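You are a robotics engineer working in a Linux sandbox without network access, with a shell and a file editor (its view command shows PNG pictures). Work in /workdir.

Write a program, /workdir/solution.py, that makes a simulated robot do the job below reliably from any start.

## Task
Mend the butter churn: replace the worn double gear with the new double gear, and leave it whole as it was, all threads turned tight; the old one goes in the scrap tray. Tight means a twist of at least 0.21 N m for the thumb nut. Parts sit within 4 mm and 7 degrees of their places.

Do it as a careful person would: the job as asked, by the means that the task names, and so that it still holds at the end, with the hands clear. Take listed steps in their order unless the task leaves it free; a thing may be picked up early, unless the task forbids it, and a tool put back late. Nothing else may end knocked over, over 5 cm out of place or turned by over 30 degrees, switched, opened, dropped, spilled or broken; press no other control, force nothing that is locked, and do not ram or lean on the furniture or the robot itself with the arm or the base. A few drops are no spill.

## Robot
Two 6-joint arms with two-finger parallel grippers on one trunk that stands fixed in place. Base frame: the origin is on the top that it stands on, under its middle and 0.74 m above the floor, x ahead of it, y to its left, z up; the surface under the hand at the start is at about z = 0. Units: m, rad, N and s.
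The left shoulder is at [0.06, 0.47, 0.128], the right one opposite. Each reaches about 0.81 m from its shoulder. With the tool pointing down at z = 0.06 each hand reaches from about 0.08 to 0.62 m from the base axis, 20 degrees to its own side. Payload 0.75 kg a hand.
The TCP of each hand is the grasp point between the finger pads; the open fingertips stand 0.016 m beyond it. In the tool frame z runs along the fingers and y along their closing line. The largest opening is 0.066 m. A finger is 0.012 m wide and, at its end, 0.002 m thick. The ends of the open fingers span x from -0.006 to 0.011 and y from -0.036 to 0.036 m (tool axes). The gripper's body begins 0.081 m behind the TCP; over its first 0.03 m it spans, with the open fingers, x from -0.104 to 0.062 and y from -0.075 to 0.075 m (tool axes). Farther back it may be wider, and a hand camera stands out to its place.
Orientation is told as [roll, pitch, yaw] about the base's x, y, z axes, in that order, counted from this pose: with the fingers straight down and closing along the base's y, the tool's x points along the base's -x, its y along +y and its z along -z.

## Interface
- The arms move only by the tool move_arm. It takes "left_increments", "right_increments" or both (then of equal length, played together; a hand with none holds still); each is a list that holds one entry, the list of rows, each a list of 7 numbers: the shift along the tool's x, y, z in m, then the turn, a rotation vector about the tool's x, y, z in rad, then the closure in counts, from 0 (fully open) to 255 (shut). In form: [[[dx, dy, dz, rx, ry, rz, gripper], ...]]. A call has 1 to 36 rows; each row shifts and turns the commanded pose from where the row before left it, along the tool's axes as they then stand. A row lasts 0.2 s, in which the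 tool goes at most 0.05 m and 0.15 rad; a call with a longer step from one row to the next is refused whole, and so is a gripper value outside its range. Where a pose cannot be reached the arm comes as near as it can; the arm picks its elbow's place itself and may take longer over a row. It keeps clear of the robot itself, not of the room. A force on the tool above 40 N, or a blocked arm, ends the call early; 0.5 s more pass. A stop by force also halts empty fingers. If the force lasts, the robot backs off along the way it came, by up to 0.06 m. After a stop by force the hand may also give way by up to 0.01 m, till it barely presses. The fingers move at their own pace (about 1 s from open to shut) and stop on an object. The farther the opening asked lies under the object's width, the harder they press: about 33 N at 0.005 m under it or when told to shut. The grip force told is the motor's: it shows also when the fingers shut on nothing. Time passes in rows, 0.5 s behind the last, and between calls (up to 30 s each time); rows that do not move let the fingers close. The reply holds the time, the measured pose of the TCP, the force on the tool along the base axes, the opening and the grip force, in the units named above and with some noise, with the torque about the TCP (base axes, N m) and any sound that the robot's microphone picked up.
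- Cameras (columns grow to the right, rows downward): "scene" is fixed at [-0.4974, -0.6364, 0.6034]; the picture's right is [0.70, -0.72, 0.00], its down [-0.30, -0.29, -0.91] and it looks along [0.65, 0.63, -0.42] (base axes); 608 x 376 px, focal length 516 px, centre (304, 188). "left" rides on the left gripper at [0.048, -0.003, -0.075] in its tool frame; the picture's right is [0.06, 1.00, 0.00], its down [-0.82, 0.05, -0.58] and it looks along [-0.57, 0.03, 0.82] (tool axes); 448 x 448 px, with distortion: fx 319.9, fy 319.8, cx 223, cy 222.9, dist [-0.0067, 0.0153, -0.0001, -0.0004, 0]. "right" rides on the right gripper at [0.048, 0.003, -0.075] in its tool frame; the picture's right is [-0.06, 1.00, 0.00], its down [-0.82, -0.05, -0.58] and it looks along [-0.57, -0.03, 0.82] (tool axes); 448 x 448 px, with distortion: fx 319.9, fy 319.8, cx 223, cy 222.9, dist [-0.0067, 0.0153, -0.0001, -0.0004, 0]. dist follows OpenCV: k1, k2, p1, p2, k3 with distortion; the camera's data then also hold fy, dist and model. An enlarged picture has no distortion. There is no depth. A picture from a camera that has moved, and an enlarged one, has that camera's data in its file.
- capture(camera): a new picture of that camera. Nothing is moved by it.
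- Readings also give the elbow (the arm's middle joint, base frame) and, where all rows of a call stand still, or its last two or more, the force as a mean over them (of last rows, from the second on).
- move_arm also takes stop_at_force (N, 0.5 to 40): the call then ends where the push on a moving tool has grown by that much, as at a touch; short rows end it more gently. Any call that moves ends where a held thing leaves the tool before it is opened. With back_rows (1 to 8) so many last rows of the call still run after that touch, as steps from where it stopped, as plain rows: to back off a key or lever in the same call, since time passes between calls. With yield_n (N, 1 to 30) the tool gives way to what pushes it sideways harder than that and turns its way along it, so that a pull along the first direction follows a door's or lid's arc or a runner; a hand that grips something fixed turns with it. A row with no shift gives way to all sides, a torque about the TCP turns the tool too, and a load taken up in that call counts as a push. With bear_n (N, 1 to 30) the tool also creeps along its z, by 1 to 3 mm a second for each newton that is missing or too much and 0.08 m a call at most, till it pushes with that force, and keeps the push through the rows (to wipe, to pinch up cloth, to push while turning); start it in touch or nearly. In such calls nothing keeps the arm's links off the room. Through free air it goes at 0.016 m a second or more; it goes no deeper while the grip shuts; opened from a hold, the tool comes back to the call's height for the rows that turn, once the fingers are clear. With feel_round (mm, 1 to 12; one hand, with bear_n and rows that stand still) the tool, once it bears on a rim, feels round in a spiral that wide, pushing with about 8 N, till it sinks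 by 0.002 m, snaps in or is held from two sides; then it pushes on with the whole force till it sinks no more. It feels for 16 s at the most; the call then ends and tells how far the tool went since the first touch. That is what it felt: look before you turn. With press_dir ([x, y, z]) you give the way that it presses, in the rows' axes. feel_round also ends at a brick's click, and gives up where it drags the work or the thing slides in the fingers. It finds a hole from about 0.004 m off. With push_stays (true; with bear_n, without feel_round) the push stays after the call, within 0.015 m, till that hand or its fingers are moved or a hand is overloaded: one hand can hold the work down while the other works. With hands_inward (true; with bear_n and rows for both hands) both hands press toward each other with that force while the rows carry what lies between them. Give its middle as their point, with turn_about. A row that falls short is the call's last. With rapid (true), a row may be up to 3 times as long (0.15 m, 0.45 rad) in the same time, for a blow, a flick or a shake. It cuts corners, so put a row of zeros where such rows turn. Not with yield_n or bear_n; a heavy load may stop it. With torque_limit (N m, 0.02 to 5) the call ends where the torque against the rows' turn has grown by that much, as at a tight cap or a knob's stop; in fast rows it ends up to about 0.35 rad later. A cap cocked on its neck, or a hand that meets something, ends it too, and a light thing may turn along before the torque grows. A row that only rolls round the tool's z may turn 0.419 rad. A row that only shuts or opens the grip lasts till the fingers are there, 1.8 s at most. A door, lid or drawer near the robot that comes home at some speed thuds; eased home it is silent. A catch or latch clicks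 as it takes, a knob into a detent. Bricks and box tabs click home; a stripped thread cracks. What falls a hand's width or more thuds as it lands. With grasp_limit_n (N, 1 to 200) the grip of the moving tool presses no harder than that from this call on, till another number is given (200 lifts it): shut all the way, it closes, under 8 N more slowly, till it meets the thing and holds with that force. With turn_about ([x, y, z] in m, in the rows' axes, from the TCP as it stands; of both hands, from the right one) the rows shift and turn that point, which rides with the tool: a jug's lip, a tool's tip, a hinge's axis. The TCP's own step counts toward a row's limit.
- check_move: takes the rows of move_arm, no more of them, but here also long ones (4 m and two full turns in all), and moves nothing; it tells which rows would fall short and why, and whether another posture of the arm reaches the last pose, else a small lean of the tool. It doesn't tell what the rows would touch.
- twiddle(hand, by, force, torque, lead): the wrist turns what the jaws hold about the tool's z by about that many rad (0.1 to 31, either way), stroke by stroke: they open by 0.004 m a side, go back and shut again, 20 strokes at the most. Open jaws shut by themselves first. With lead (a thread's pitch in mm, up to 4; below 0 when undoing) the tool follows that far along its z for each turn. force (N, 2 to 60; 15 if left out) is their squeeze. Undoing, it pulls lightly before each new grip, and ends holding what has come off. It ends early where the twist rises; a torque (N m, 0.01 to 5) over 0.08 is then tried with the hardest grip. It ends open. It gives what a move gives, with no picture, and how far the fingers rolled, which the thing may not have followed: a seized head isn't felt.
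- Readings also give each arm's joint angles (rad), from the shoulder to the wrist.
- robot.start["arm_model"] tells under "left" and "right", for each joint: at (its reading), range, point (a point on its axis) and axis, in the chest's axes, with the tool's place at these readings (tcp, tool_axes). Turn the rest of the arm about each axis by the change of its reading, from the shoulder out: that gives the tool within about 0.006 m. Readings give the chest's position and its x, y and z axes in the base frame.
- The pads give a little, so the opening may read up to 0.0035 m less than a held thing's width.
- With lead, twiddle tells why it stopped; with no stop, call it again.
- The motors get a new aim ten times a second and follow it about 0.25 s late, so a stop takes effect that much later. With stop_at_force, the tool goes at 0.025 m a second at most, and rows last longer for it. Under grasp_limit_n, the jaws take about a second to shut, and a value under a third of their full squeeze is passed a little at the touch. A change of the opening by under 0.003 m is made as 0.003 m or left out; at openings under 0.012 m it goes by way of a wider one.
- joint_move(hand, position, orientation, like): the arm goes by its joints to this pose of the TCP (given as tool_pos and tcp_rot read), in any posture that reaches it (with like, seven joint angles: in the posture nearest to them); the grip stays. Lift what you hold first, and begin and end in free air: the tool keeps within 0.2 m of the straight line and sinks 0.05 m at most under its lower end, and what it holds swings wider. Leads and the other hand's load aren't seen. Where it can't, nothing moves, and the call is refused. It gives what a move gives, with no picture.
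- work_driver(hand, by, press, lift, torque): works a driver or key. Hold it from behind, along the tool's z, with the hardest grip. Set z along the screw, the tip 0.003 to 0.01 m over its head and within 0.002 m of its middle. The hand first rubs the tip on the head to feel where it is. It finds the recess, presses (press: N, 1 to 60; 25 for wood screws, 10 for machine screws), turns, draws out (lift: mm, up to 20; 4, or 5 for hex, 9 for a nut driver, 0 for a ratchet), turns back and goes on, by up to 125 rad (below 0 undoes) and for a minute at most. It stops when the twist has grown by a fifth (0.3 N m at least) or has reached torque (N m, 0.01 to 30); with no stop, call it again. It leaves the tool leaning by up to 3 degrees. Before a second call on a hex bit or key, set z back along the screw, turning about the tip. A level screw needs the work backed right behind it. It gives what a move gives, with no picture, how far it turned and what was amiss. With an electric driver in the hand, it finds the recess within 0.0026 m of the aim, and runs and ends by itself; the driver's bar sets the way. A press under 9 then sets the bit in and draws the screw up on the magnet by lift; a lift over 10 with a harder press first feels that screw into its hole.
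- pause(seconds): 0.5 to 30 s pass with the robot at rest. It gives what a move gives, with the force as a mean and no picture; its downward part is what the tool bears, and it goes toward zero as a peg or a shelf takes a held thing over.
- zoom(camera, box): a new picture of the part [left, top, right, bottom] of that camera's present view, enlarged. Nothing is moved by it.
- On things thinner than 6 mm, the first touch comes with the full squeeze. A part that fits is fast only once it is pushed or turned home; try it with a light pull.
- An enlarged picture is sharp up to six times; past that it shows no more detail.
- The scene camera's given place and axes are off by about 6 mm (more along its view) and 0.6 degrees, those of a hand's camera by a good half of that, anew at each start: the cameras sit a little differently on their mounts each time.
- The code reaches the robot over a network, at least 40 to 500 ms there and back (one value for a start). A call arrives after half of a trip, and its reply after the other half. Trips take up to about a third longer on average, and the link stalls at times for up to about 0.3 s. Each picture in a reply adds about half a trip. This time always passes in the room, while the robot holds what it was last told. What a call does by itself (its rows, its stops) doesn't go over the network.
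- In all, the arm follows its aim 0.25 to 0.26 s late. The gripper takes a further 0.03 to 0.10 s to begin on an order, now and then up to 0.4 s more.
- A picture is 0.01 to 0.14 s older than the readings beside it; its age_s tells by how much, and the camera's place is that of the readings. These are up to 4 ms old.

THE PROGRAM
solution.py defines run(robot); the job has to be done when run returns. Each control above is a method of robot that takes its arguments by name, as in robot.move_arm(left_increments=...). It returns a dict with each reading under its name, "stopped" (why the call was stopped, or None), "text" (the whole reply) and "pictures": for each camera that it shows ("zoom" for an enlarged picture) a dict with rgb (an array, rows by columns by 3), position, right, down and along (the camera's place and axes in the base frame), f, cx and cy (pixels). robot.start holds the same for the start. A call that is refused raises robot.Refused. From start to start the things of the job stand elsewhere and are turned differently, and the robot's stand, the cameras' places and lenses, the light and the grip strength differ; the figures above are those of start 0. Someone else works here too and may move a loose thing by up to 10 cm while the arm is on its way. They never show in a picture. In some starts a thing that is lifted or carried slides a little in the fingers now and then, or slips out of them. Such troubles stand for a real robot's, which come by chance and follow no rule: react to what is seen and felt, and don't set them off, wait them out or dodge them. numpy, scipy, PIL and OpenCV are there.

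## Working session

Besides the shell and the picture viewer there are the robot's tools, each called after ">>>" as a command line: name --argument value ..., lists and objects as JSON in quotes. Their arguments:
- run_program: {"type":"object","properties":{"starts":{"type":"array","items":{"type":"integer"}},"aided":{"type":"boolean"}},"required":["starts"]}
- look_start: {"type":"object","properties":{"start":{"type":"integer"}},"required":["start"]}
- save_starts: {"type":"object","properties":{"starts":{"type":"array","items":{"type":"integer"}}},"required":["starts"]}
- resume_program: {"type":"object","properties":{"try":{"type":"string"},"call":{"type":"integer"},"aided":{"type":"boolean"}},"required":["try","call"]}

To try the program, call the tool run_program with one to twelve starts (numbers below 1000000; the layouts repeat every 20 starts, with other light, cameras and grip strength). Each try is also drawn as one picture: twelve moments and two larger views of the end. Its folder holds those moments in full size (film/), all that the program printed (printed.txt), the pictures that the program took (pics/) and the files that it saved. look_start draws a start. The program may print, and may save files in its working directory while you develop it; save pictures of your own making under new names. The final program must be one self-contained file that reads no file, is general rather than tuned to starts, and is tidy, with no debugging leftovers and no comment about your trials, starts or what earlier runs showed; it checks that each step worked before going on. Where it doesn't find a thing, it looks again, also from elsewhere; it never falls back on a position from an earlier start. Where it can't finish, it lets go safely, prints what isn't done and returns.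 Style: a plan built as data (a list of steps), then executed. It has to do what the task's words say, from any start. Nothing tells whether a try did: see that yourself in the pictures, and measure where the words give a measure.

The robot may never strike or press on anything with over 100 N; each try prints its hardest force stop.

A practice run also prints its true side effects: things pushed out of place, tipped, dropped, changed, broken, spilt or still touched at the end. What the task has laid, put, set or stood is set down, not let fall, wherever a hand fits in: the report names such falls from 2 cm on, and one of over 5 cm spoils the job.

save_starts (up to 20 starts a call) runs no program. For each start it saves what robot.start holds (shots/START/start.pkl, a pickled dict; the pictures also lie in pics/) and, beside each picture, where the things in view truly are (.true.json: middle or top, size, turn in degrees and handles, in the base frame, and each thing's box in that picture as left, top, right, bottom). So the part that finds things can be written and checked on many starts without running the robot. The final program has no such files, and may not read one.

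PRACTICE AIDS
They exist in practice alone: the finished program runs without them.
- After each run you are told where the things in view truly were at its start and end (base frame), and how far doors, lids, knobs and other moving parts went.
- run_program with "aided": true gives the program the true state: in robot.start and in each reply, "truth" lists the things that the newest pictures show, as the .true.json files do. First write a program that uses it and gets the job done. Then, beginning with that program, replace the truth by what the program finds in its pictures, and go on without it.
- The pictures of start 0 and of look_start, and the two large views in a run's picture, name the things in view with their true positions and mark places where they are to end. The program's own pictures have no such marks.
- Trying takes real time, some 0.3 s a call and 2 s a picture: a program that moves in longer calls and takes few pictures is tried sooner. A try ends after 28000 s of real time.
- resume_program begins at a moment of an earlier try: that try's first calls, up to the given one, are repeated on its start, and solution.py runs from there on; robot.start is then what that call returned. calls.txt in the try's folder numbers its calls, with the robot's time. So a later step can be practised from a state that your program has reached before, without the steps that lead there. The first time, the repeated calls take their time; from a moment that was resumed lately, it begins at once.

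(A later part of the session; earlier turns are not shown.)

```bash
cd /workdir; cat src/a_geometry.py src/b_things.py
```

```text
from contextlib import suppress
from dataclasses import dataclass, replace
from functools import cached_property
from itertools import chain, islice, product

import cv2
import numpy as np
from scipy import ndimage
from scipy.spatial import ConvexHull, cKDTree
from scipy.spatial.transform import Rotation

MM = 1e-3
DEG = np.pi / 180
UP = np.array([0., 0., 1.])
FINGERS_DOWN = np.diag([-1., 1., -1.])


class Failed(Exception):
    """A step did not work and cannot be put right where it went wrong."""


class Lost(Failed):
    """A thing has been searched for everywhere in vain."""


# ---------------------------------------------------------------- poses (4 x 4 matrices)

def pose(p=(0, 0, 0), R=None):
    T = np.eye(4)
    T[:3, 3] = p
    if R is not None:
        T[:3, :3] = R
    return T


def spin(v):
    return cv2.Rodrigues(np.array(v, float))[0]


def rotvec(R):
    return Rotation.from_matrix(R).as_rotvec()


def yawed(angle):
    return pose(R=spin(angle * UP))


def raised(T, height):
    return pose(height * UP) @ T


def backed(tool, distance):
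    return tool @ pose(-distance * UP)


def inv(T):
    return pose(-T[:3, :3].T @ T[:3, 3], T[:3, :3].T)


def apply(T, P):
    return np.asarray(P) @ T[:3, :3].T + T[:3, 3]


def yaw_of(T):
    return np.arctan2(T[1, 0] - T[0, 1], T[0, 0] + T[1, 1])


def bearing(v):
    return np.arctan2(v[1], v[0])


def tilt_of(T):
    return np.arccos(np.clip(T[2, 2], -1, 1))


def levelled(T, z=0.):
    return pose([T[0, 3], T[1, 3], z]) @ yawed(yaw_of(T))


def righted(T, pivot):
    """The pose without its tilt, turned about a point of its own."""
    return pose(apply(T, pivot)) @ yawed(yaw_of(T)) @ pose(-pivot)


def wrapped(angle, period=2 * np.pi):
    return (angle + period / 2) % period - period / 2


def gap(A, B, point=(0, 0, 0)):
    """The shift of a point and the turn that lead from pose B to pose A."""
    return np.r_[apply(A, point) - apply(B, point), rotvec(A[:3, :3] @ B[:3, :3].T)]


def nudged(T, d, pivot):
    return pose(pivot + d[:3], spin(d[3:])) @ pose(-pivot) @ T


def length(v):
    return np.linalg.norm(v, axis=-1)


def unit(v):
    return v / (length(v)[..., None] + 1e-12)


# ---------------------------------------------------------------- shapes (given in mm)

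class Solid:
    """A convex body. One that is not drawn only hides what lies behind it."""

    def __init__(self, corners, drawn=True):
        self.corners = np.asarray(corners, float) * MM
        hull = ConvexHull(self.corners)
        self.planes = np.unique(hull.equations.round(7), axis=0)
        self.middle = (self.corners.max(0) + self.corners.min(0)) / 2
        self.radius = length(self.corners - self.middle).max()
        normals = hull.equations[:, :3]
        self.edges = [(*self.corners[np.delete(hull.simplices[i], k)], normals[i], normals[j])
                      for i, near in enumerate(hull.neighbors) for k, j in enumerate(near)
                      if drawn and j > i and normals[i] @ normals[j] < 0.9999]

    def heights(self, P):
        """How far each point lies outside the solid's faces; below zero it is inside."""
        return (P @ self.planes[:, :3].T + self.planes[:, 3]).max(1)

    def blocks(self, eye, rays):
        """Which of the sight lines from eye to eye + rays run through the solid."""
        rate = rays @ self.planes[:, :3].T
        rate[np.abs(rate) < 1e-12] = 1e-12
        t = -(self.planes[:, :3] @ eye + self.planes[:, 3]) / rate
        return np.where(rate > 0, t, 1).min(1, initial=1) > np.where(rate < 0, t, 0).max(1, initial=0)


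def turned(rings, x=0, y=0, sides=32, drawn=True):
    a = np.arange(sides) * 2 * np.pi / sides
    return Solid(np.vstack([np.c_[x + r * np.cos(a), y + r * np.sin(a), np.full(sides, z)] for r, z in rings]), drawn)


def disc(r, z0, z1, x=0, y=0, **how):
    return turned([(r, z0), (r, z1)], x, y, **how)


def prism(outline, z0, z1, drawn=True):
    return Solid([(x, y, z) for x, y in outline for z in (z0, z1)], drawn)


def block(x0, x1, y0, y1, z0, z1, drawn=True):
    return prism([(x0, y0), (x1, y0), (x1, y1), (x0, y1)], z0, z1, drawn)


def toothed(count, flank, z0, z1, phase=0.):
    """A gear wheel; flank lists (radius, half width) of a tooth from its root to its tip."""
    tooth = np.array([(r, side * half) for r, half in [(flank[0][0] - 1, flank[0][1]), *flank] for side in (-1, 1)])
    teeth = [prism(tooth @ spin((phase + 2 * np.pi * k / count) * UP)[:2, :2].T, z0, z1) for k in range(count)]
    return [disc(flank[0][0], z0, z1), *teeth]


class Shape:
    """A union of solids, with sample points along the edges that a camera may see of it.

    Rims (radius, z, x, y) are the mouths of holes in its level faces. The skin is a set of points just inside
    the borders of those faces, where its tint shows, and the dots are a thin choice of points for telling distances.
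    A hollow shape hides nothing.
    """

    def __init__(self, solids, tint=None, rims=(), keep=None, outline_only=False, hollow=False):
        self.solids, self.tint, self.hollow = solids, tint, hollow
        self.middles = np.array([s.middle for s in solids])
        self.radii = np.array([s.radius for s in solids])
        self.corners = np.vstack([s.corners for s in solids])
        self.middle = (self.corners.max(0) + self.corners.min(0)) / 2
        self.radius = length(self.corners - self.middle).max()
        rows = np.vstack([self._exposed_edges(), *(self._rim(*rim) for rim in rims)])
        if keep:
            rows = rows[keep(rows[:, :3] / MM)]
        self.points, self.tangents, self.normals, self.other_normals = np.split(rows[:, :12], 4, axis=1)
        self.lengths = rows[:, 12]
        self.sharp = ((self.normals * self.other_normals).sum(1) < 0.8) & (not outline_only)
        outward = unit((self.normals + self.other_normals) * [1, 1, 0])
        facing = np.trunc(1.05 * self.normals[:, 2:]) + np.trunc(1.05 * self.other_normals[:, 2:])
        self.skin = (self.points - 1.5 * MM * outward + .2 * MM * UP * facing)[facing.any(1) & outward.any(1)][::8]
        dots = np.vstack([self.corners, self.points])
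        self.dots = dots[np.unique((dots / (7 * MM)).round(), axis=0, return_index=True)[1]]

    def _exposed_edges(self):
        rows = []
        for k, solid in enumerate(self.solids):
            for a, b, n1, n2 in solid.edges:
                n = max(1, round(length(b - a) / (0.5 * MM)))
                points = a + (b - a) * ((np.arange(n) + .5) / n)[:, None]
                rows.append(np.c_[points, np.tile(np.r_[unit(b - a), n1, n2, length(b - a) / n, k], (n, 1))])
        rows = np.vstack(rows)

        def in_another(P):
            inside = np.zeros(len(P), bool)
            for k, solid in enumerate(self.solids):
                near = (length(P - solid.middle) < solid.radius) & (rows[:, 13] != k)
                inside[near] |= solid.heights(P[near]) < 0
            return inside

        P, e = rows[:, :3], 0.1 * MM
        covered, flush = True, False
        for n, m in ((rows[:, 6:9], rows[:, 9:12]), (rows[:, 9:12], rows[:, 6:9])):
            inward = unit(n * (n * m).sum(1)[:, None] - m)
            covered &= in_another(P + e * (inward + n))
            flush |= in_another(P - e * (inward + n)) & ~in_another(P - e * (inward - n))
        return rows[~(covered | flush), :13]

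    @staticmethod
    def _rim(r, z, x=0, y=0):
        a = np.linspace(0, 2 * np.pi, int(12 * r) + 6, endpoint=False)
        c, s, o = np.cos(a), np.sin(a), np.zeros(len(a))
        points, normal = np.c_[x + r * c, y + r * s, o + z] * MM, UP if z else -UP
        return np.c_[points, -s, c, o, np.tile([*normal, 0, 0, 0, r * MM * a[1]], (len(a), 1))]

    def distances(self, P):
        """About how far each of the points is from the shape; below zero it is inside."""
        return np.min([solid.heights(np.atleast_2d(P)) for solid in self.solids], axis=0)

    def laid(self, R):
        """The pose in which the shape, turned by R, lies on the table with its middle over the origin."""
        return pose(-np.r_[R[:2] @ self.middle, (self.corners @ R[2]).min()], R)

    def hides(self, eye, P):
        rays = P - eye
        far = length(rays)
        offsets = self.middles - eye
        along = np.clip(unit(rays) @ offsets.T, 0, far[:, None])
        near = (offsets ** 2).sum(1) - 2 * along * (unit(rays) @ offsets.T) + along ** 2 < self.radii ** 2
        hidden = np.zeros(len(P), bool)
        for k in np.flatnonzero(near.any(0) & (not self.hollow)):
            test = near[:, k] & ~hidden
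            hidden[test] = self.solids[k].blocks(eye, rays[test])
        return hidden


# ---------------------------------------------------------------- the things of the job

def finger(side):
    """One finger in the tool's frame, with the gripper shut."""
    levels = [(16, -1.9, 8.3, -.15, 1.55), (-7.5, -10.05, 13, 2.3, 11.75), (-44.5, -24.35, 19.05, 6.35, 30.55)]
    rings = [[(x, side * y, z) for x in (x0, x1) for y in (y0, y1)] for z, x0, x1, y0, y1 in levels]
    solids = [Solid(rings[0] + rings[1]), Solid(rings[1] + rings[2]),
              block(-30, 24, side * 6.6, side * 45, -66, -41, drawn=False)]
    return Shape(solids, keep=lambda P: (np.abs(P[:, 2] + 7.5) > .01) & (P[:, 2] > -38), outline_only=True)


FINGERS = {side: finger(side) for side in (-1, 1)}
FINGER_TIP = 16 * MM      # beyond the tool's centre point
FINGER_MIDDLE = 3.1 * MM  # beside the axis that the tool rolls about
PADS = np.array([FINGER_MIDDLE, 0, FINGER_TIP - 5 * MM])
GRIPPER = Shape([block(-22, 20, -76, 76, -96, -72), block(-42, 40, -36, 36, -160, -80), block(20, 62, -10, 10, -92, -72),
                 Solid([(x, y, z) for x, z in ((-104, -108), (-93, -86), (-36, -104), (-36, -130), (-72, -130))
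                        for y in (-26, 26)])])
TRUNK = Shape([disc(50, 0, 45), disc(34, 45, 95, -8),
               Solid([(x + 20 * np.cos(a), 20 * np.sin(a), z) for x, z in ((0, 45), (-180, 650))
                      for a in np.arange(8) * np.pi / 4])])
ARM_BASE = Shape([prism([(110 * np.cos(a), 110 * np.sin(a)) for a in (np.arange(8) + .5) * np.pi / 4], 0, 14),
                  disc(70, 14, 150), block(-200, 0, -50, 50, 0, 60)])


def fingers_at(opening):
    return [(shape, pose([0, side * opening / 2, 0])) for side, shape in FINGERS.items()]


POST, PIN = 72, -32.5     # the posts stand on the churn's x axis, the double gear's pin on its y axis


def peg(r, z0, z1, chamfer, x=0, y=0):
    return turned([(r, z0), (r, z1 - chamfer), (r - chamfer, z1)], x, y, sides=24)


def rounded(x, y, r, z0, z1):
    corners = np.array(list(product((-x, x), (-y, y))))
    return prism(np.vstack([corners + [r * np.cos(a), r * np.sin(a)] for a in np.arange(16) * np.pi / 8]), z0, z1)


def double_gear(tint):
    return Shape([*toothed(20, [(17.6, 1.43), (20, 1.17), (21.73, .55)], 0, 9, 9 * DEG), disc(7.6, 9, 11.6),
                  *toothed(10, [(7.65, 1.42), (10, 1.17), (11.73, .53)], 11.6, 21.7)],
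                 tint, rims=[(4.4, 21.7), (4.4, 0)])


FRAME = Shape([block(-96, 96, -67, 67, 0, 22), disc(55, 22, 29, drawn=False),
               turned([(50, z) for z in range(22, 135, 14)], drawn=False),
               *(solid for x in (-POST, POST) for solid in (disc(7.2, 22, 134.5, x), peg(4, 142, 191.2, 1, x)))])
PLATE = Shape([disc(55.95, 134.5, 142), block(-POST, POST, -12.95, 12.95, 134.5, 142),
               *(disc(12.9, 134.5, 142, x) for x in (-POST, POST)), peg(3, 142, 162, .8, y=PIN)], 'red')
SMALL_GEAR = Shape([*toothed(12, [(9.57, 1.4), (12, 1.17), (13.7, .53)], 0, 9.1),
                    disc(7.5, 9.1, 12, drawn=False), peg(3, 12, 20, .8)], 'brass')
CRANK_GEAR = Shape([*toothed(22, [(19.58, 1.44), (22, 1.19), (23.72, .54)], 0, 9, 8.18 * DEG), peg(9, 9, 32.5, 1),
                    block(-4.9, 4.9, -4.9, 4.9, 32.5, 48.2), peg(3, 48.2, 57, .8)])
BRIDGE = Shape([disc(17.9, 28.3, 36), block(-POST, POST, -12.85, 12.85, 28.3, 36),
                *(solid for x in (-POST, POST) for solid in (disc(12.75, 28.3, 36, x), disc(10.15, 0, 28.3, x)))],
               'red', rims=[(10.3, 36), (5.2, 36, -POST), (5.2, 36, POST)])
NUT = Shape([disc(9, 0, 5), disc(14.77, 5, 15)], 'brass', rims=[(5.25, 15), (5.25, 0)])
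COLLAR = Shape([disc(15, 0, 8.9)], 'brass', rims=[(10.33, 8.9), (10.33, 0)])
CRANK = Shape([block(-11.35, 11.35, -11.35, 11.35, 0, 16), block(-5.7, 5.7, -20, 47.8, 5.5, 9.8),
               turned([(10.6, 0), (12.6, 2), (12.6, 14), (10.6, 16)], y=-28),
               turned([(6, 9.8), (9.05, 15), (9.05, 37), (6, 42.2)], y=40)])
CAP = Shape([turned([(11, 0), (11, 13), (9.05, 15)])], 'black', rims=[(3.4, 0)])
TRAY = Shape([rounded(43, 33, 12, 0, 22), rounded(43, 33, 9.3, 21, 22.3)], 'blue',
             keep=lambda P: P[:, 2] > 21.9, hollow=True)


@dataclass(eq=False)
class Thing:
    """Something whose shape is known. It looks the same after a turn by its period, or after any turn if that is 0.

    It is on another thing, in a hand or, where on is None, loose. place is its last known pose there, and it is
    missing if it has left that place. Its rests are the turns about x and y that lay it down in other ways.
    """
    name: str
    shape: Shape
    period: float = 360 * DEG
    on: object = None
    place: np.ndarray = None
    rests: tuple = ()
    missing: bool = False

    @property
    def T(self):
        return self.place if self.on is None else self.on.T @ self.place

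    @property
    def item(self):
        return self.shape, self.T

    @property
    def middle(self):
        return apply(self.T, self.shape.middle)

    @property
    def upright(self):
        return tilt_of(self.T) < 15 * DEG

    def distances(self, P):
        return self.shape.distances(apply(inv(self.T), P))

    def put(self, T, on):
        self.on, self.place = on, T if on is None else inv(on.T) @ T

    def ways_to_lie(self):
        """For standing and then for each other rest, the poses that it may have over the origin."""
        for turn in [(0, 0), *self.rests]:
            R = spin(np.r_[turn, 0] * DEG)
            period = self.period if abs(R[2, 2]) > .99 else 2 * np.pi
            yaws = np.arange(0, period, min(12 * DEG, period / 4)) if period else [0]
            yield [yawed(yaw) @ self.shape.laid(R) for yaw in yaws]

    def ways_to_lean(self):
        """Poses over the origin that are turned every way, for when it is propped up by something else."""
        turns = Rotation.random(int(150 + 200 * self.period), random_state=1).as_matrix()
        return [self.shape.laid(R) for R in turns if R[2, 2] > 0 or self.shape is not COLLAR]


@dataclass
class Grip:
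    """A way to hold a part: the tool's pose in the part's frame, and the opening that is read then.

    A part can only be fitted from a proper grip; the others serve to pick it up from where it has fallen.
    """
    T: np.ndarray
    width: float
    proper: bool = True

    @property
    def opening(self):
        return self.width + 14 * MM

    @property
    def fit_for_use(self):
        return self.proper and tilt_of(self.T) > 165 * DEG


LEANS = np.arange(-50, 41, 10) * DEG   # how the tool can lean just over the table; its camera's side is the slimmer


def across(width, z, x=0, y=0, yaws=range(0, 360, 15)):
    """A handle, as its middle, its width and the lines along which the fingers can close on it."""
    return np.array([x, y, z]) * MM, width * MM, [spin(yaw * DEG * UP)[:, 1] for yaw in yaws]


def endwise(height, y=0):
    return np.array([0, y, height / 2]) * MM, height * MM, [UP, -UP]


class Part(Thing):
    """A part that is handled; its figures are given in mm and degrees.

    seat: where its foot belongs in the churn.  free, snug: how high over its seat it is clear of the churn,
    and from where on it fits closely.  tips, width, yaws: how high over its foot the fingertips take it, the opening
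    that is read then, and the ways to take it.  handles: where else it can be held.  play: how far it is turned
    to and fro where it sticks.  follows, ratio: the thing whose turn it has to match, and by how much.
    """

    def __init__(self, name, shape, period, seat, free, snug, tips, width, rests, handles,
                 yaws=range(0, 360, 30), play=0, follows=None, ratio=0):
        super().__init__(name, shape, period * DEG, rests=rests)
        self.seat, self.free, self.snug = pose(np.array(seat) * MM), free * MM, snug * MM
        self.handles, self.play, self.follows, self.ratio = handles, play * DEG, follows, ratio
        tool = pose([0 if shape is NUT else FINGER_MIDDLE, 0, tips * MM + FINGER_TIP], FINGERS_DOWN)
        self.grips = [Grip(yawed(yaw * DEG) @ tool, width * MM) for yaw in yaws]
        self.grip = self.grips[0]

    def grip_of(self, hand):
        """The grip that was last taken, as that hand has it now."""
        return replace(self.grip, T=inv(self.T) @ hand.T)

    def hover(self, grip):
        """How far the hand draws back from a grip to be clear of the part."""
        return FINGER_TIP - apply(inv(grip.T), self.shape.corners)[:, 2].min() + 15 * MM

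    def pinches(self, T):
        """The grips on its handles in which, as it lies in pose T, the fingers keep off the rest of it and its floor."""
        floor = max(0, apply(T, self.shape.corners)[:, 2].min()) + 2.5 * MM
        for middle, width, lines in self.handles:
            fingers = np.vstack([apply(place, shape.points[::4]) for room in (5 * MM, 16 * MM)
                                 for shape, place in fingers_at(width + room)])
            for line, lean in product(lines @ T[:3, :3].T, LEANS):
                if abs(line[2]) < .4:
                    x = unit(np.cross(UP, line))
                    tool = pose(apply(T, middle), np.c_[x, line, np.cross(x, line)] @ spin([0, lean, 0])) @ pose(-PADS)
                    too_deep = max(0, floor - apply(tool, fingers)[:, 2].min())
                    grip = Grip(inv(T) @ raised(tool, too_deep), width, proper=False)
                    if too_deep < 5 * MM and self.shape.distances(apply(grip.T, fingers)).min() > 0:
                        yield grip

    def ways_down(self, grip):
        """Its poses over the origin where a hand that faces along x sets it down, by how far the hand leans."""
        x, y, z = grip.T[2, :3]
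        fingers = np.vstack([apply(grip.T @ place, shape.corners) for shape, place in fingers_at(grip.opening)])
        leans = sorted([np.clip(np.arctan2(x, -z), LEANS[0], LEANS[-1]), *LEANS], key=abs)
        tools = [FINGERS_DOWN @ spin([-np.clip(y, -.17, .17), 0, 0]) @ spin([0, lean, 0]) for lean in leans]
        poses = [self.shape.laid(R @ grip.T[:3, :3].T) for R in tools]
        return [T for T in poses if apply(T, fingers)[:, 2].min() > MM] or poses[:1]

    def misfit(self, T):
        """How far a pose on the table is from standing, and from being steady."""
        return tilt_of(T) + apply(T, self.shape.middle)[2] / .03

    def ranked_pinches(self, T):
        """The pinches, each with the least misfit that it can be set down with, the best first."""
        return sorted(((min(map(self.misfit, self.ways_down(grip))), grip) for grip in self.pinches(T)),
                      key=lambda pair: pair[0])


def things_of_the_job():
    """All things by name, with the churn whole and nothing found yet."""
    on_side, upside_down = (0, 90), (0, 180)
    gear = dict(period=36, seat=(0, PIN, 142), free=27, snug=20, tips=14, width=22.2, yaws=range(0, 360, 36),
                rests=[on_side, (0, 128), upside_down], handles=[across(42, 4.5), across(22.2, 17), endwise(21.7)],
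                play=10, follows='small gear', ratio=-12 / 20)
    nut = dict(period=0, free=20, snug=13.5, tips=6.5, width=28.6,
               rests=[on_side, upside_down], handles=[across(28.6, 10), endwise(15)])
    churn = Thing('churn', FRAME)
    fixed = [Thing('plate', PLATE, on=churn, place=pose()),
             Thing('small gear', SMALL_GEAR, 30 * DEG, on=churn, place=pose(142 * MM * UP))]
    fitted = [
        Part('worn gear', double_gear('brass'), **gear),
        Part('crank gear', CRANK_GEAR, period=180, seat=(0, 0, 154), free=17, snug=10, tips=18, width=16.9,
             rests=[(0, 113), (113, 0)], handles=[across(46, 4.5), across(16.9, 22)],
             play=9, follows='new gear', ratio=-10 / 22),
        Part('bridge', BRIDGE, period=180, seat=(0, 0, 142), free=56, snug=49.5, tips=26, width=35.3, yaws=(0, 180),
             rests=[(75, 0), upside_down], play=1,
             handles=[*(across(19.5, z, x, yaws=(90, 270)) for x in (-POST, POST) for z in (6, 10)),
                      *(across(25.3, 31, x, yaws=(0, 180)) for x in (-POST, -35, 35, POST))]),
        Part('first nut', NUT, seat=(-POST, 0, 178), **nut),
        Part('second nut', NUT, seat=(POST, 0, 178), **nut),
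        Part('collar', COLLAR, period=0, seat=(0, 0, 178), free=39, snug=9, tips=3.2, width=28.9,
             rests=[on_side], handles=[across(28.9, 4.5), endwise(8.9)]),
        Part('crank', CRANK, period=360, seat=(0, 0, 187), free=30, snug=15.5, tips=3, width=22.4, yaws=(90, 270),
             rests=[on_side, (0, -90), (160, 0)], play=5, follows='crank gear', ratio=1,
             handles=[across(17.5, 27, y=40), across(22.4, 8, yaws=(90, 270)), endwise(16), endwise(16, y=-28)]),
        Part('cap', CAP, period=0, seat=(0, 0, 203), free=15, snug=8, tips=4, width=21.1,
             yaws=(60, 90, 120, 240, 270, 300), rests=[on_side, upside_down], handles=[across(21.1, 7.5), endwise(15)])]
    for part in fitted:
        part.on, part.place = churn, part.seat
    loose = [Part('new gear', double_gear(None), **gear), Thing('scrap tray', TRAY, 180 * DEG)]
    return {thing.name: thing for thing in (churn, *fixed, *fitted, *loose)}
```

```bash
cd /workdir; cat src/d_arms.py src/e_room.py
```

```text
# ---------------------------------------------------------------- arms

FRICTION = np.array([2.2, 6.5, 6.5, 3, 3, 2.5]) * 1e-3   # how far each joint trails its command, rad
MAX_OPENING = 66 * MM
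JOINT_MARGIN = .06
LEAN_BACK = -.78   # the shoulder's limit, which keeps the elbow out of the unseen space behind it


class Chain:
    """The kinematics of one arm, from the model that the robot gives."""

    def __init__(self, start, side):
        model = start['arm_model'][side]
        chest = pose(start['chest position'], np.array(start['chest axes']).T)
        self.joints = [k for k, axis in enumerate(model['axis']) if np.any(axis)]
        self.tool = chest @ pose(model['tcp'], Rotation.from_matrix(np.array(model['tool_axes']).T).as_matrix())
        axes = unit(np.array(model['axis'])[self.joints] @ chest[:3, :3].T)
        self.senses = np.r_[np.ones(5), np.sign(axes[5] @ self.tool[:3, 2])]   # both wrists count clockwise
        self.axes = axes * self.senses[:, None]
        self.rest = np.array(model['at'])[self.joints] * self.senses
        self.low, self.high = np.array(model['range'])[self.joints].T
        self.points = apply(chest, np.array(model['point'])[self.joints])
        self.span = length(np.diff(self.points[[1, 2, 4]], axis=0)).sum()   # from shoulder to wrist

    def limited(self, q):
        return np.clip(q, self.low + JOINT_MARGIN, self.high - JOINT_MARGIN)

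    def links(self, q):
        """The pose of the tool, and a point and the axis of each joint."""
        T, points, axes = np.eye(4), [], []
        for point, axis, angle in zip(self.points, self.axes, q - self.rest):
            points.append(apply(T, point))
            axes.append(T[:3, :3] @ axis)
            R = spin(axis * angle)
            T = T @ pose(point - R @ point, R)
        return T @ self.tool, np.array(points), np.array(axes)

    def forward(self, q):
        return self.links(q)[0]

    def solve(self, goal, q):
        """The joint angles near q that reach goal, or None."""
        q = np.array(q, float)
        for _ in range(20):
            T, points, axes = self.links(q)
            miss = gap(goal, T)
            if np.abs(miss).max() < 2e-5:
                return q
            J = np.c_[np.cross(axes, T[:3, 3] - points), axes].T
            step = np.linalg.solve(J.T @ J + 1e-5 * np.eye(6), J.T @ miss)
            q += step * min(1, .5 / np.abs(step).max())
        return None


class Hand:
    """One arm with its gripper and camera.

    q are the joint angles as the motors tell them, aim is where they are commanded to, and sag is the part
    of the difference that friction doesn't explain. bias holds what the pictures show to be wrong with the
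    readings: six joint offsets, then a shift and a turn of fingers and camera, which ride together.
    hold is the width of what the hand carries.
    """

    def __init__(self, robot, side):
        self.robot, self.side = robot, side
        self.chain = Chain(robot.start, side)
        self.shoulder = self.chain.points[1]
        self.bias = np.zeros(12)
        self.q = self.chain.rest
        self.note(robot.start)
        self.aim, self.sag = self.q.copy(), np.zeros(6)
        self.closure, self.hold = 0, 0.
        self.mount = inv(self.T) @ View(robot.start['pictures'][side]).T
        self.balance = np.ones(3, np.float32)

    def call(self, control, **arguments):
        try:
            return getattr(self.robot, control)(**arguments)
        except self.robot.Refused as refusal:
            self.forget_aim()
            raise Failed(f'{control} was refused: {refusal}') from refusal

    # -- where it is

    def note(self, reply):
        self.reply = reply
        R = Rotation.from_euler('xyz', self.reading('tcp_rot')).as_matrix() @ FINGERS_DOWN
        told = self.reading('joint angles')[self.chain.joints] * self.chain.senses
        q = self.chain.solve(pose(self.reading('tool_pos'), R), told)
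        self.q = told if q is None else q
        self.opening = float(self.reading('gripper_width'))

    def reading(self, name):
        return np.array(self.reply[f'{self.side}_{name}'])

    @property
    def seating(self):
        return pose(self.bias[6:9], spin(self.bias[9:]))

    def forward(self, q):
        return self.chain.forward(q + self.bias[:6]) @ self.seating

    @property
    def T(self):
        return self.forward(self.q)

    def look(self):
        """A new picture, which knows the state of the hand that it was taken with."""
        view = View(self.call('capture', camera=self.side)['pictures'][self.side])
        view.hand, view.q, view.opening = self, self.q, self.opening
        return self.place(view)

    def place(self, view):
        """Brings a picture up to date with what has been learnt about the hand."""
        T = self.forward(view.q)
        view.T, view.balance = T @ self.mount, self.balance
        view.fingers = [(shape, T @ place) for shape, place in fingers_at(view.opening)]
        return view

    def find_balance(self, views):
        """Learns the camera's colour cast from the table, the largest plain patch in its pictures."""
        colours = [view.rgb[max(view.patches, key=np.sum)] for view in views if view.patches]
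        if colours:
            colour = np.median(np.vstack(colours), 0)
            self.balance = (colour.mean() / colour).astype(np.float32)

    def find_mount(self, view):
        """Learns where the camera sits from the outlines of the fingers in a picture. Tells whether it did."""
        fingers, T = fingers_at(view.opening), self.forward(view.q)
        fits = [match(view, fingers, T, (), (5 * MM, .45 * DEG), (6, 4, 2, 1, .7), FINGER_TIP * UP, T @ pose(d))
                for d in np.mgrid[-1:2, -1:2:2, -1:2:2].reshape(3, -1).T * [5 * MM, 3 * MM, 3 * MM]]
        best = max(fits, key=lambda fit: fit.score)
        if best.score > .75:
            self.mount = inv(best.T) @ view.T
        return best.score > .75

    # -- where it can go

    def solve(self, goal, q):
        q = self.chain.solve(goal @ inv(self.seating), q + self.bias[:6])
        return None if q is None else q - self.bias[:6]

    def posture(self, goal):
        """The joint readings that put the tool at goal, elbow up, or None where it is out of reach."""
        chain = self.chain
        there, here = goal[:2, 3] - self.shoulder[:2], chain.tool[:2, 3] - self.shoulder[:2]
        q = chain.rest.copy()
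        q[0] += wrapped(bearing(there) - bearing(here)) * np.sign(chain.axes[0, 2])
        q[5] += yaw_of(inv(chain.forward(q)) @ goal)
        q = self.solve(goal, q)
        if q is None:
            return None
        q = wrapped(q)
        return q if q[1] > LEAN_BACK and np.array_equal(q, chain.limited(q)) else None

    def line(self, goal, q=None):
        """Postures along the straight line from q, or from the present posture, to goal."""
        q = self.q if q is None else q
        T = self.forward(q)
        d = gap(goal, T)
        n = 1 + int(max(length(d[:3]) / 0.02, length(d[3:]) / 0.3))
        path = []
        for k in range(1, n + 1):
            q = self.solve(nudged(T, d * k / n, T[:3, 3]), q)
            if q is None:
                raise Failed(f'the {self.side} hand does not reach')
            path.append(q)
        return path

    def ascent(self, q, height):
        """Postures from q straight up to that height.

        The hand is drawn in toward the shoulder where the arm is too short, and tips where the wrist bends no further.
        """
        T, path = self.forward(q), []
        wrist = self.chain.links(q + self.bias[:6])[1][4] - self.shoulder
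        out = wrist * [1, 1, 0]
        for rise in np.arange(height - T[2, 3], 0, -.025)[::-1]:
            reach = np.sqrt(max(.975 * self.chain.span, length(wrist)) ** 2 - (wrist[2] + rise) ** 2)
            q = self.solve(pose(rise * UP - unit(out) * max(0, length(out) - reach)) @ T, q)
            if q is None:
                break
            path.append(self.chain.limited(q))
        return path

    def hanging(self, distance, angle, height):
        """The posture that reads as having the fingers straight down at that distance and bearing from the shoulder."""
        ahead = pose(np.r_[self.shoulder[:2] + [distance, 0], height], FINGERS_DOWN)
        q = self.chain.solve(ahead, self.chain.rest * [0, 1, 1, 0, 1, 0])
        return np.r_[q[0] + angle * np.sign(self.chain.axes[0, 2]), q[1:]]

    def straightened(self, q, height):
        """The posture near q, at that height, in which the fingers point straight down."""
        out = self.forward(q)[:2, 3] - self.shoulder[:2]
        return np.r_[q[0], self.hanging(np.clip(length(out), .2, .38), 0, height)[1:5], q[5]]

    def routes(self, q, height):
        """Ways to posture q, each as the postures that lead up to that height, across and down again.

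        The wrist rolls on the way across, after it or before it, or a leaning tool is straightened for the way.
        """
        up, down = [self.q, *self.ascent(self.q, height)], [q, *self.ascent(q, height)]
        a, b = up[-1], down[-1]
        for stations in ([a, b], [a, np.r_[b[:5], a[5]], b], [a, np.r_[a[:5], b[5]], b],
                         [a, self.straightened(a, height), self.straightened(b, height), b]):
            across = [np.linspace(p, r, 2 + int((np.abs(r - p) / [.07, .07, .07, .2, .2, .24]).max()))[1:]
                      for p, r in zip(stations, stations[1:])]
            yield up[1:-1], [a, *np.vstack(across)], down[-2::-1]

    def vantages(self, point, distance, turn=0., lean=0.):
        """Postures in which the camera looks at a point, first as asked and then ever more otherwise.

        The hand is turned by turn, and the camera drawn back toward the shoulder by lean.
        """
        ways = product(np.arange(-.12, .5, .03), np.array([0, 40, -40, 80, -80, 130, -130]) * DEG, (0, .05, .1))
        for back, extra, off in sorted(ways, key=lambda way: abs(way[0] - lean) + .15 * abs(way[1]) + 3 * way[2]):
            R = spin((bearing(point - self.shoulder) + turn + extra) * UP) @ FINGERS_DOWN
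            sight = unit(R @ self.mount[:3, :3] @ [0, -.25, 1])
            eye = point - (distance + off) * sight + back * unit((self.shoulder - point) * [1, 1, 0])
            axis = np.cross(sight, unit(point - eye))
            aimed = spin(unit(axis) * np.arcsin(length(axis))) @ R
            q = self.posture(pose(eye - aimed @ self.mount[:3, 3], aimed))
            if q is not None:
                yield q

    # -- moving

    def send(self, rows, **how):
        """Plays rows and tells whether all of them ran."""
        for k in range(0, len(rows), 36):
            self.note(self.call('move_arm', **{f'{self.side}_increments': [rows[k:k + 36]]}, **how))
            text = self.reply['text']
            if self.hold and ('left the tool' in text or self.opening < self.hold / 2):
                self.hold = 0.
                self.forget_aim()
                raise Failed(f'the part slipped out of the {self.side} hand')
            if self.reply['stopped'] or 'out of reach' in text or 'short by' in text:
                self.forget_aim()
                return False
        return True

    def forget_aim(self):
        self.aim, self.sag = self.q.copy(), np.zeros(6)

    def follow(self, path, step=0.035, touching=False, **how):
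        """Goes through postures, leading each joint by its friction. Tells whether the move ran to its end."""
        rows, start, q = [], self.q, self.q
        lead = self.aim - self.q - self.sag
        command = self.chain.forward(self.aim)
        for goal in path:
            d = gap(self.chain.forward(goal), self.chain.forward(q))
            n = 1 + int(max(length(d[:3]) / step, length(d[3:]) / .125, np.abs(goal - q)[[0, 5]].max() / .2))
            for between in np.linspace(q, goal, n + 1)[1:]:
                lead = np.clip(lead + 6 * (goal - q) / n, -FRICTION, FRICTION)
                following = self.chain.forward(between + self.sag + lead)
                rows += self.rows(inv(command) @ following)
                command = following
            q = goal
        self.aim = q + self.sag + lead
        done = self.send(rows + [self.still()], **how)
        if done and not touching:
            trail = self.aim - self.q
            slid = (np.abs(lead) >= FRICTION) & (np.abs(self.q - start) > 2e-3)
            self.sag = np.where(slid, trail - lead, np.clip(self.sag, trail - FRICTION, trail + FRICTION))
        return done

    def rows(self, move):
        turn = rotvec(move[:3, :3])
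        n = 1 + int(max(length(move[:3, 3]) / .049, length(turn) / .148))
        return [[*map(float, move[:3, 3] @ spin(turn * k / n) / n), *map(float, turn / n), self.closure]
                for k in range(n)]

    def still(self):
        return [0, 0, 0, 0, 0, 0, self.closure]

    def go(self, goal, **how):
        return self.follow(self.line(goal), **how)

    def settle(self, goal, tolerance):
        """Edges toward goal till the tool is within tolerance of it sideways."""
        for _ in range(4):
            miss = gap(goal, self.T)
            if length(miss[:3] * [1, 1, .65]) < tolerance:
                return
            self.go(goal, step=.005)

    def set_opening(self, opening):
        self.closure, self.hold = int(np.clip(round(255 * (1 - opening / MAX_OPENING)), 0, 255)), 0.

    def grip(self, opening, **how):
        self.set_opening(opening)
        self.send([self.still()], **how)

    def wiggle(self, radius, angle):
        """Circles and turns to and fro under a light push, as one does with a part that sticks."""
        phases = np.linspace(0, 4 * np.pi, 25)
        size = np.minimum(1, np.minimum(phases, phases[::-1]) / 2)
        poses = [pose(s * radius * np.array([np.cos(a), np.sin(a), 0]), spin(s * angle * np.sin(a / 2) * UP))
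                 for a, s in zip(phases, size)]
        self.send([row for A, B in zip(poses, poses[1:]) for row in self.rows(inv(A) @ B)], bear_n=3)
        self.forget_aim()

    def roll(self, angle, rise=0., rate=.41):
        """Rows that turn the tool about its own axis, clockwise from above where the angle is positive."""
        n = 1 + int(abs(angle) / rate)
        self.aim[5] += angle
        self.aim = self.chain.solve(backed(self.chain.forward(self.aim), rise), self.aim)
        return [[0, 0, -rise / n, 0, 0, angle / n, self.closure]] * n

    def twist(self, torque, pitch):
        """Screws on with the hardest grip, and tells whether the twist rose to that torque. Ends open."""
        self.note(self.call('twiddle', hand=self.side, by=3, force=30, torque=torque, lead=pitch / MM))
        self.forget_aim()
        return 'rose to the torque' in self.reply['text']


class Calibration:
    """Works out the bias of both hands from sightings of one thing that stands level on the table."""

    SPREAD = np.tile(np.r_[np.array([2.5, 1.5, 1.5, 3.5, 3.5, 2]) * DEG, [.5 * MM] * 3, [.25 * DEG] * 3], 2)
    NOISE = np.diag(np.r_[[.4 * MM] * 3, [.2 * DEG] * 3] ** 2)

    def __init__(self, hands, pivot):
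        self.hands, self.pivot = hands, pivot
        self.sightings = []

    def add(self, view, found):
        """Takes in a sighting and returns the pose that it now gives."""
        spread = np.linalg.inv(found.weight + np.eye(6)) + self.NOISE
        seen = inv(view.hand.forward(view.q)) @ found.T
        self.sightings.append((view.hand, view.q, seen, np.linalg.inv(spread)))
        trust = np.ones(len(self.sightings))
        for _ in range(5):
            level = levelled(view.hand.forward(view.q) @ seen)
            rows = [(*self.linearised(*sighting[:3], level), sighting[3]) for sighting in self.sightings]
            H = np.diag(np.r_[self.SPREAD ** -2, 1, 1, 1])
            g = np.r_[np.concatenate([hand.bias for hand in self.hands]) / self.SPREAD ** 2, 0, 0, 0]
            for share, (A, miss, W) in zip(trust, rows):
                H, g = H + share * A.T @ W @ A, g + share * A.T @ W @ miss
            change = -np.linalg.solve(H, g)
            trust = np.array([1 / (1 + (miss + A @ change) @ W @ (miss + A @ change) / 12) for A, miss, W in rows])
            for hand, part in zip(self.hands, np.split(change[:24], 2)):
                hand.bias = hand.bias + part
        return view.hand.forward(view.q) @ seen

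    def linearised(self, hand, q, seen, level):
        """How far a sighting is off the level pose, and how that changes with the biases and with that pose."""
        tool, points, axes = hand.chain.links(q + hand.bias[:6])
        T = hand.forward(q) @ seen
        centre, frame = apply(T, self.pivot), tool[:3, :3].T
        A = np.zeros((6, 27))
        first = 12 * self.hands.index(hand)
        A[:, first:first + 12] = np.vstack([np.c_[np.cross(axes, centre - points), axes], np.c_[frame, 0 * frame],
                                            np.c_[np.cross(frame, centre - tool[:3, 3]), frame]]).T
        A[[0, 1, 5], [24, 25, 26]] = -1
        return A, gap(T, level, self.pivot)


# ---------------------------------------------------------------- the room

CELL = 10 * MM
TALLEST = 0.28   # what stands on the table unrecognised is taken to be as high as the leaflet,
STEEPEST = 2.8   # and to rise from its front edge as steeply
ROOMY = 25 * MM  # more clearance than this is of no further use


class Room:
    """A map of the table: where it has been seen to be bare, and where something else stands."""

    CORNER, SIZE = np.array([-.3, -.8, 0]), np.array([100, 160, 1])

    def __init__(self, hands):
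        self.cells = self.CORNER + CELL * np.moveaxis(np.indices(self.SIZE), 0, -1)[:, :, 0]
        self.body = [(TRUNK, pose()), *((ARM_BASE, pose(hand.shoulder * [1, 1, 0])) for hand in hands)]
        self.bare = np.zeros(self.SIZE[:2], bool)
        self.table, self.strange = self.bare.copy(), self.bare.copy()

    @property
    def open(self):
        return self.table & ~self.strange

    @property
    def inland(self):
        """How far each cell is from the table's edge."""
        return CELL * ndimage.distance_transform_edt(np.pad(self.table, 1))[1:-1, 1:-1]

    def index(self, P):
        """The row and column of the cell under each point."""
        return np.clip(((P - self.CORNER) / CELL).round().astype(int), 0, self.SIZE - 1)[..., :2]

    def at(self, layer, P):
        return layer[tuple(np.moveaxis(self.index(P), -1, 0))]

    def footprint(self, outlines, margin):
        mask = np.zeros(self.SIZE[:2], np.uint8)
        for P in outlines:
            fill(mask, self.index(P)[:, ::-1])
        return widened(mask > 0, margin)

    def chart(self, views, items):
        """Maps the table from pictures of it; items are the things on it that have been recognised."""
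        self.bare[:] = False
        for view in views:
            pixels = view.project(self.cells.reshape(-1, 3))
            shown = view.shows(pixels)
            u, v = pixels[shown].round().astype(int).T
            self.bare.reshape(-1)[shown] |= view.bare[v, u]
        labels, _ = ndimage.label(self.bare)
        self.bare = labels == 1 + np.bincount(labels[labels > 0] - 1, minlength=1).argmax()
        self.table = self.footprint([self.cells[self.bare]], 0)
        feet = [apply(T, shape.corners[shape.corners[:, 2] < .05]) for shape, T in items + self.body]
        self.bare |= self.footprint(feet, 3 * CELL) & self.table
        labels, _ = ndimage.label(ndimage.binary_opening(self.table & ~self.bare, np.ones((3, 3))))
        large = (labels > 0) & (np.bincount(labels.flat)[labels] * CELL ** 2 > .02)
        self.strange = ~widened(~widened(large, .08), .08)

    def obstacles(self, items):
        """Points on all that a hand could run into."""
        rise = ndimage.maximum_filter1d(STEEPEST * CELL * np.cumsum(self.strange, axis=0), 9, axis=1)
        top = np.minimum(rise, TALLEST) * self.strange
        foot = ndimage.minimum_filter(top, 3)
        walls = [self.cells[self.strange & (foot < z + .01) & (z < top + .01)] + z * UP
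                 for z in np.arange(0, TALLEST + .01, .02)]
        return cKDTree(np.vstack([*walls, *(apply(T, shape.dots) for shape, T in items + self.body)]))

    def free(self, items):
        """How far each cell is from anything that isn't bare table."""
        feet = [apply(T, shape.corners[shape.corners[:, 2] < .06]) for shape, T in items + self.body]
        return CELL * ndimage.distance_transform_edt(self.bare & ~self.strange & ~self.footprint(feet, 0))


def widened(mask, margin):
    return CELL * ndimage.distance_transform_edt(~mask) <= margin if mask.any() else mask


class Envelope:
    """Tells how far a hand, with what it holds, stays from the obstacles."""

    def __init__(self, hand, obstacles, opening, load=()):
        self.hand, self.obstacles = hand, obstacles
        fingers = [apply(T, np.vstack([shape.dots, shape.corners])) for shape, T in fingers_at(opening)]
        self.dots = np.vstack(fingers + [apply(T, shape.dots) for shape, T in load])

    def of_balls(self, P, radius=0.):
        return min(ROOMY, self.obstacles.query(P, distance_upper_bound=ROOMY + radius)[0].min() - radius)

    def of_body(self, T):
        near = self.obstacles.data[self.obstacles.query_ball_point(apply(T, GRIPPER.middle), GRIPPER.radius + ROOMY)]
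        over_table = apply(T, GRIPPER.corners)[:, 2].min() - 5 * MM
        return min(GRIPPER.distances(apply(inv(T), near)).min(initial=1) - 5 * MM, 2 * over_table)

    def of_tool(self, T):
        return min(self.of_body(T), self.of_balls(apply(T, self.dots)))

    def of_arm(self, q):
        """The clearance of the hand and of the links that lead to it."""
        _, joints, _ = self.hand.chain.links(q + self.hand.bias[:6])
        links = np.vstack([np.linspace(joints[a], joints[b], 10) for a, b in ((1, 2), (2, 4), (4, 5))])
        links = links[length(links - self.hand.shoulder) > .15]
        return min(self.of_tool(self.hand.forward(q)), self.of_balls(links, .04))
```

```bash
cd /workdir; cat src/g_choices.py src/i_plan.py
```

```text
# ---------------------------------------------------------------- choosing hands, grips and places

EDGE_ZONE = .2       # where there is room, parts are kept this far from the table's edge, most of all those that roll
RIGHTING = 45 * DEG  # from this tilt a part that is let go comes to stand


class Planner(Scene):
    """Chooses how to take a part and where to leave it. Nothing is moved by this."""

    def __init__(self, robot):
        super().__init__(robot)
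        self.reserved, self.blocked = {}, []

    def judge(self, hand, part, places):
        """A function that gives, for a grip on the part, the best of these places: its merit, clearance and pose.

        The merit is the arm's clearance, less a little for stretch and roll, and more where the way was blocked before.
        """
        seated = self.over_seat(part, places[0])
        obstacles = self.room.obstacles(self.items([part, *(self.group(self.churn) if seated else ())]))
        stroke = .9 if seated and part.shape is NUT else 0

        def rate(grip, T):
            tool, envelope = T @ grip.T, Envelope(hand, obstacles, grip.opening)
            if not seated and envelope.of_tool(tool) < 0:
                return -np.inf, -np.inf, T
            q, above = map(hand.posture, (tool, backed(tool, max(part.hover(grip), seated * (part.free + 5 * MM)))))
            if q is None or above is None or abs(q[5]) > 2.7 - stroke:
                return -np.inf, -np.inf, T
            postures = [q + [0, 0, 0, 0, 0, roll] for roll in {-stroke, 0, stroke}]
            postures += [] if seated else [above, *hand.ascent(above, TALLEST)]
            clearance = min(map(envelope.of_arm, postures))
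            setbacks = sum(other is hand and length(gap(tool, goal) * [1, 1, 1, .1, .1, .1]) < .03
                           for other, goal in self.blocked)
            strain = .03 * length(tool[:2, 3] - hand.shoulder[:2]) + .001 * abs(q[5])
            return clearance - strain - .02 * setbacks, clearance, T

        return lambda grip: max((rate(grip, T) for T in places), key=lambda rating: rating[0])

    def gets_at(self, hand, part, place, grips=(), room=6 * MM):
        judge = self.judge(hand, part, [place])
        return any(judge(grip)[1] > room for grip in grips or part.grips)

    def handy(self, part):
        """Tells whether a part is seated, or stands on the table where it can be taken in a proper grip."""
        return part.on is self.churn or (part.upright and part.T[2, 3] < 12 * MM
                                         and any(self.gets_at(hand, part, part.T, room=2 * MM) for hand in self.hands))

    def choose_grip(self, part, goals=(), hands=()):
        """The hand and grip that suit the part's place best and, if any does, one of the goals too."""
        if part.on in self.hands:
            return part.on, part.grip_of(part.on)
        options = list(self.proper_options(part, goals, hands or self.hands) if self.handy(part)
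                       else self.makeshift_options(part, hands or self.hands))
        if not options:
            raise Failed(f'the {part.name} is out of reach')
        return max(options, key=lambda option: option[0])[1:]

    def proper_options(self, part, goals, hands):
        for hand in hands:
            here, there = self.judge(hand, part, [part.T]), self.judge(hand, part, goals or [part.T])
            for grip in part.grips:
                merit, clearance, _ = here(grip)
                if merit > -np.inf:
                    yield merit + max(there(grip)[0], -1) - 2 * (clearance < 2 * MM), hand, grip

    def makeshift_options(self, part, hands):
        """Merit, hand and pinch for a part that isn't handy, which is then to be set down as upright as can be."""
        best, judges = -np.inf, [(hand, self.judge(hand, part, [part.T])) for hand in hands]
        for (misfit, grip), (hand, judge) in product(part.ranked_pinches(part.T), judges):
            if best > ROOMY - .04 * misfit:
                return
            merit, clearance, _ = judge(grip)
            if clearance > 0:
                merit -= .04 * misfit + .003 * (np.pi - tilt_of(part.T @ grip.T)) + (clearance < 4 * MM)
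                best = max(best, merit)
                yield merit, hand, grip

    def choose_goal(self, hand, part, grip, goals):
        merit, _, goal = self.judge(hand, part, goals)(grip)
        return goal if grip.fit_for_use and merit > -np.inf else None

    def free_place(self, hand, part, grip, taker=None):
        """A pose on the bare table at which this hand can leave the part and the taker can get at it, or None.

        A part that hangs askew is left as upright as can be, and so that it can be taken on from there.
        """
        ways = part.ways_down(grip)
        if grip.fit_for_use:
            return self.place_for(hand, part, grip, min(ways, key=part.misfit), taker)
        other, plain = self.other(hand), ways[0]
        best = next(T for T in ways if part.misfit(T) < min(map(part.misfit, ways)) + .1)
        wishes = [*product([best] if best is plain else [best, plain], (hand, other), [.3]), (plain, other, np.inf)]
        goals = (self.place_for(hand, part, grip, *wish) for wish in [*wishes, (plain, None)])
        return next((goal for goal in goals if goal is not None), None)

    def place_for(self, hand, part, grip, lying, taker, leeway=0.):
        """A free place for a part that lies so, where the taker has a grip that is within leeway of the best."""
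        items = self.items(but=[part]) + [(other.shape, T) for other, T in self.reserved.items() if other is not part]
        free, cells, obstacles = self.room.free(items), self.room.cells, self.room.obstacles(items)
        envelope = Envelope(hand, obstacles, grip.opening, [(part.shape, inv(grip.T))])
        spans = np.array([length(cells - one.shoulder * [1, 1, 0]) for one in {hand, taker or hand}])
        brink = np.maximum(0, EDGE_ZONE - self.room.inland) * (2 if part.period < np.pi else .5)
        cost = spans.max(0) + .5 * length(cells - self.churn.T[:3, 3]) + brink
        turns = np.array([0, 1, -1, 2, -2, 3, -3, 4, -4, 5, -5, 6]) * 30 * DEG
        left, grips = levelled(lying), part.grips
        if tilt_of(lying) > RIGHTING:
            left, ranked = lying, part.ranked_pinches(lying)
            grips = [pinch for misfit, pinch in ranked if misfit <= ranked[0][0] + leeway]

        def fitting(spot, margin, room):
            for turn in turns + bearing(spot - hand.shoulder):
                place = pose(spot) @ yawed(turn)
                if (self.room.at(free, apply(place @ lying, part.shape.dots)).min() > margin
                        and envelope.of_tool(place @ lying @ grip.T) > room
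                        and (not taker or any(envelope.of_body(place @ left @ next_grip.T) > 6 * MM
                                              for next_grip in grips))):
                    yield place

        def workable(place, room):
            tool = place @ lying @ grip.T
            q, back, up = map(hand.posture, (tool, backed(tool, part.hover(grip)), raised(tool, .08)))
            return (q is not None and back is not None and up is not None and abs(q[5]) < 2.6
                    and all(envelope.of_arm(above) > room for above in [back, *hand.ascent(q, HIGH)])
                    and (not taker or self.gets_at(taker, part, place @ left, grips)))

        for margin in (22 * MM, 12 * MM) if grip.fit_for_use else (45 * MM, 22 * MM, 12 * MM):
            room = min(.7 * margin, .8 * ROOMY)
            usable = (free > margin + 10 * MM) & (spans.min(0) > .195) & (spans.max(0) < .56)
            usable[1::2] &= grip.fit_for_use
            usable[:, 1::2] &= grip.fit_for_use
            for spot in cells[usable][np.argsort(cost[usable])]:
                for place in islice(fitting(spot, margin, room), 2 if grip.fit_for_use else 6):
                    if workable(place, room):
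                        return place @ lying
        return None

# ---------------------------------------------------------------- the plan

PLAN = [
    ('look_round',),
    ('reserve_room', 'bridge'),
    ('lay_aside', 'cap'),
    ('lay_aside', 'crank'),
    ('lay_aside', 'collar'),
    ('unscrew', 'first nut'),
    ('unscrew', 'second nut'),
    ('lay_aside', 'bridge'),
    ('lay_aside', 'crank gear'),
    ('scrap', 'worn gear'),
    ('fit', 'new gear'),
    ('fit', 'crank gear'),
    ('fit', 'bridge'),
    ('screw_on', 'second nut'),
    ('screw_on', 'first nut'),
    ('fit', 'collar'),
    ('fit', 'crank'),
    ('fit', 'cap'),
    ('rest',),
]
ATTEMPTS = 8


def carry_out(job, action, *names):
    """Does one step, beginning it anew where something goes wrong. Tells whether it is done."""
    for _ in range(ATTEMPTS):
        try:
            job.take_stock()
            getattr(job, action)(*names)
            return True
        except Failed as trouble:
            print(f'{" ".join([action, *names])}: {trouble}')
            if isinstance(trouble, Lost):
                break
    return False


def run(robot):
    job = Job(robot)
    for k, step in enumerate(PLAN):
        if not carry_out(job, *step):
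            print('Not done:', '; '.join(' '.join(step) for step in PLAN[k:]))
            for last_resort in (job.take_stock, job.withdraw):
                with suppress(Failed):
                    last_resort()
            return
```

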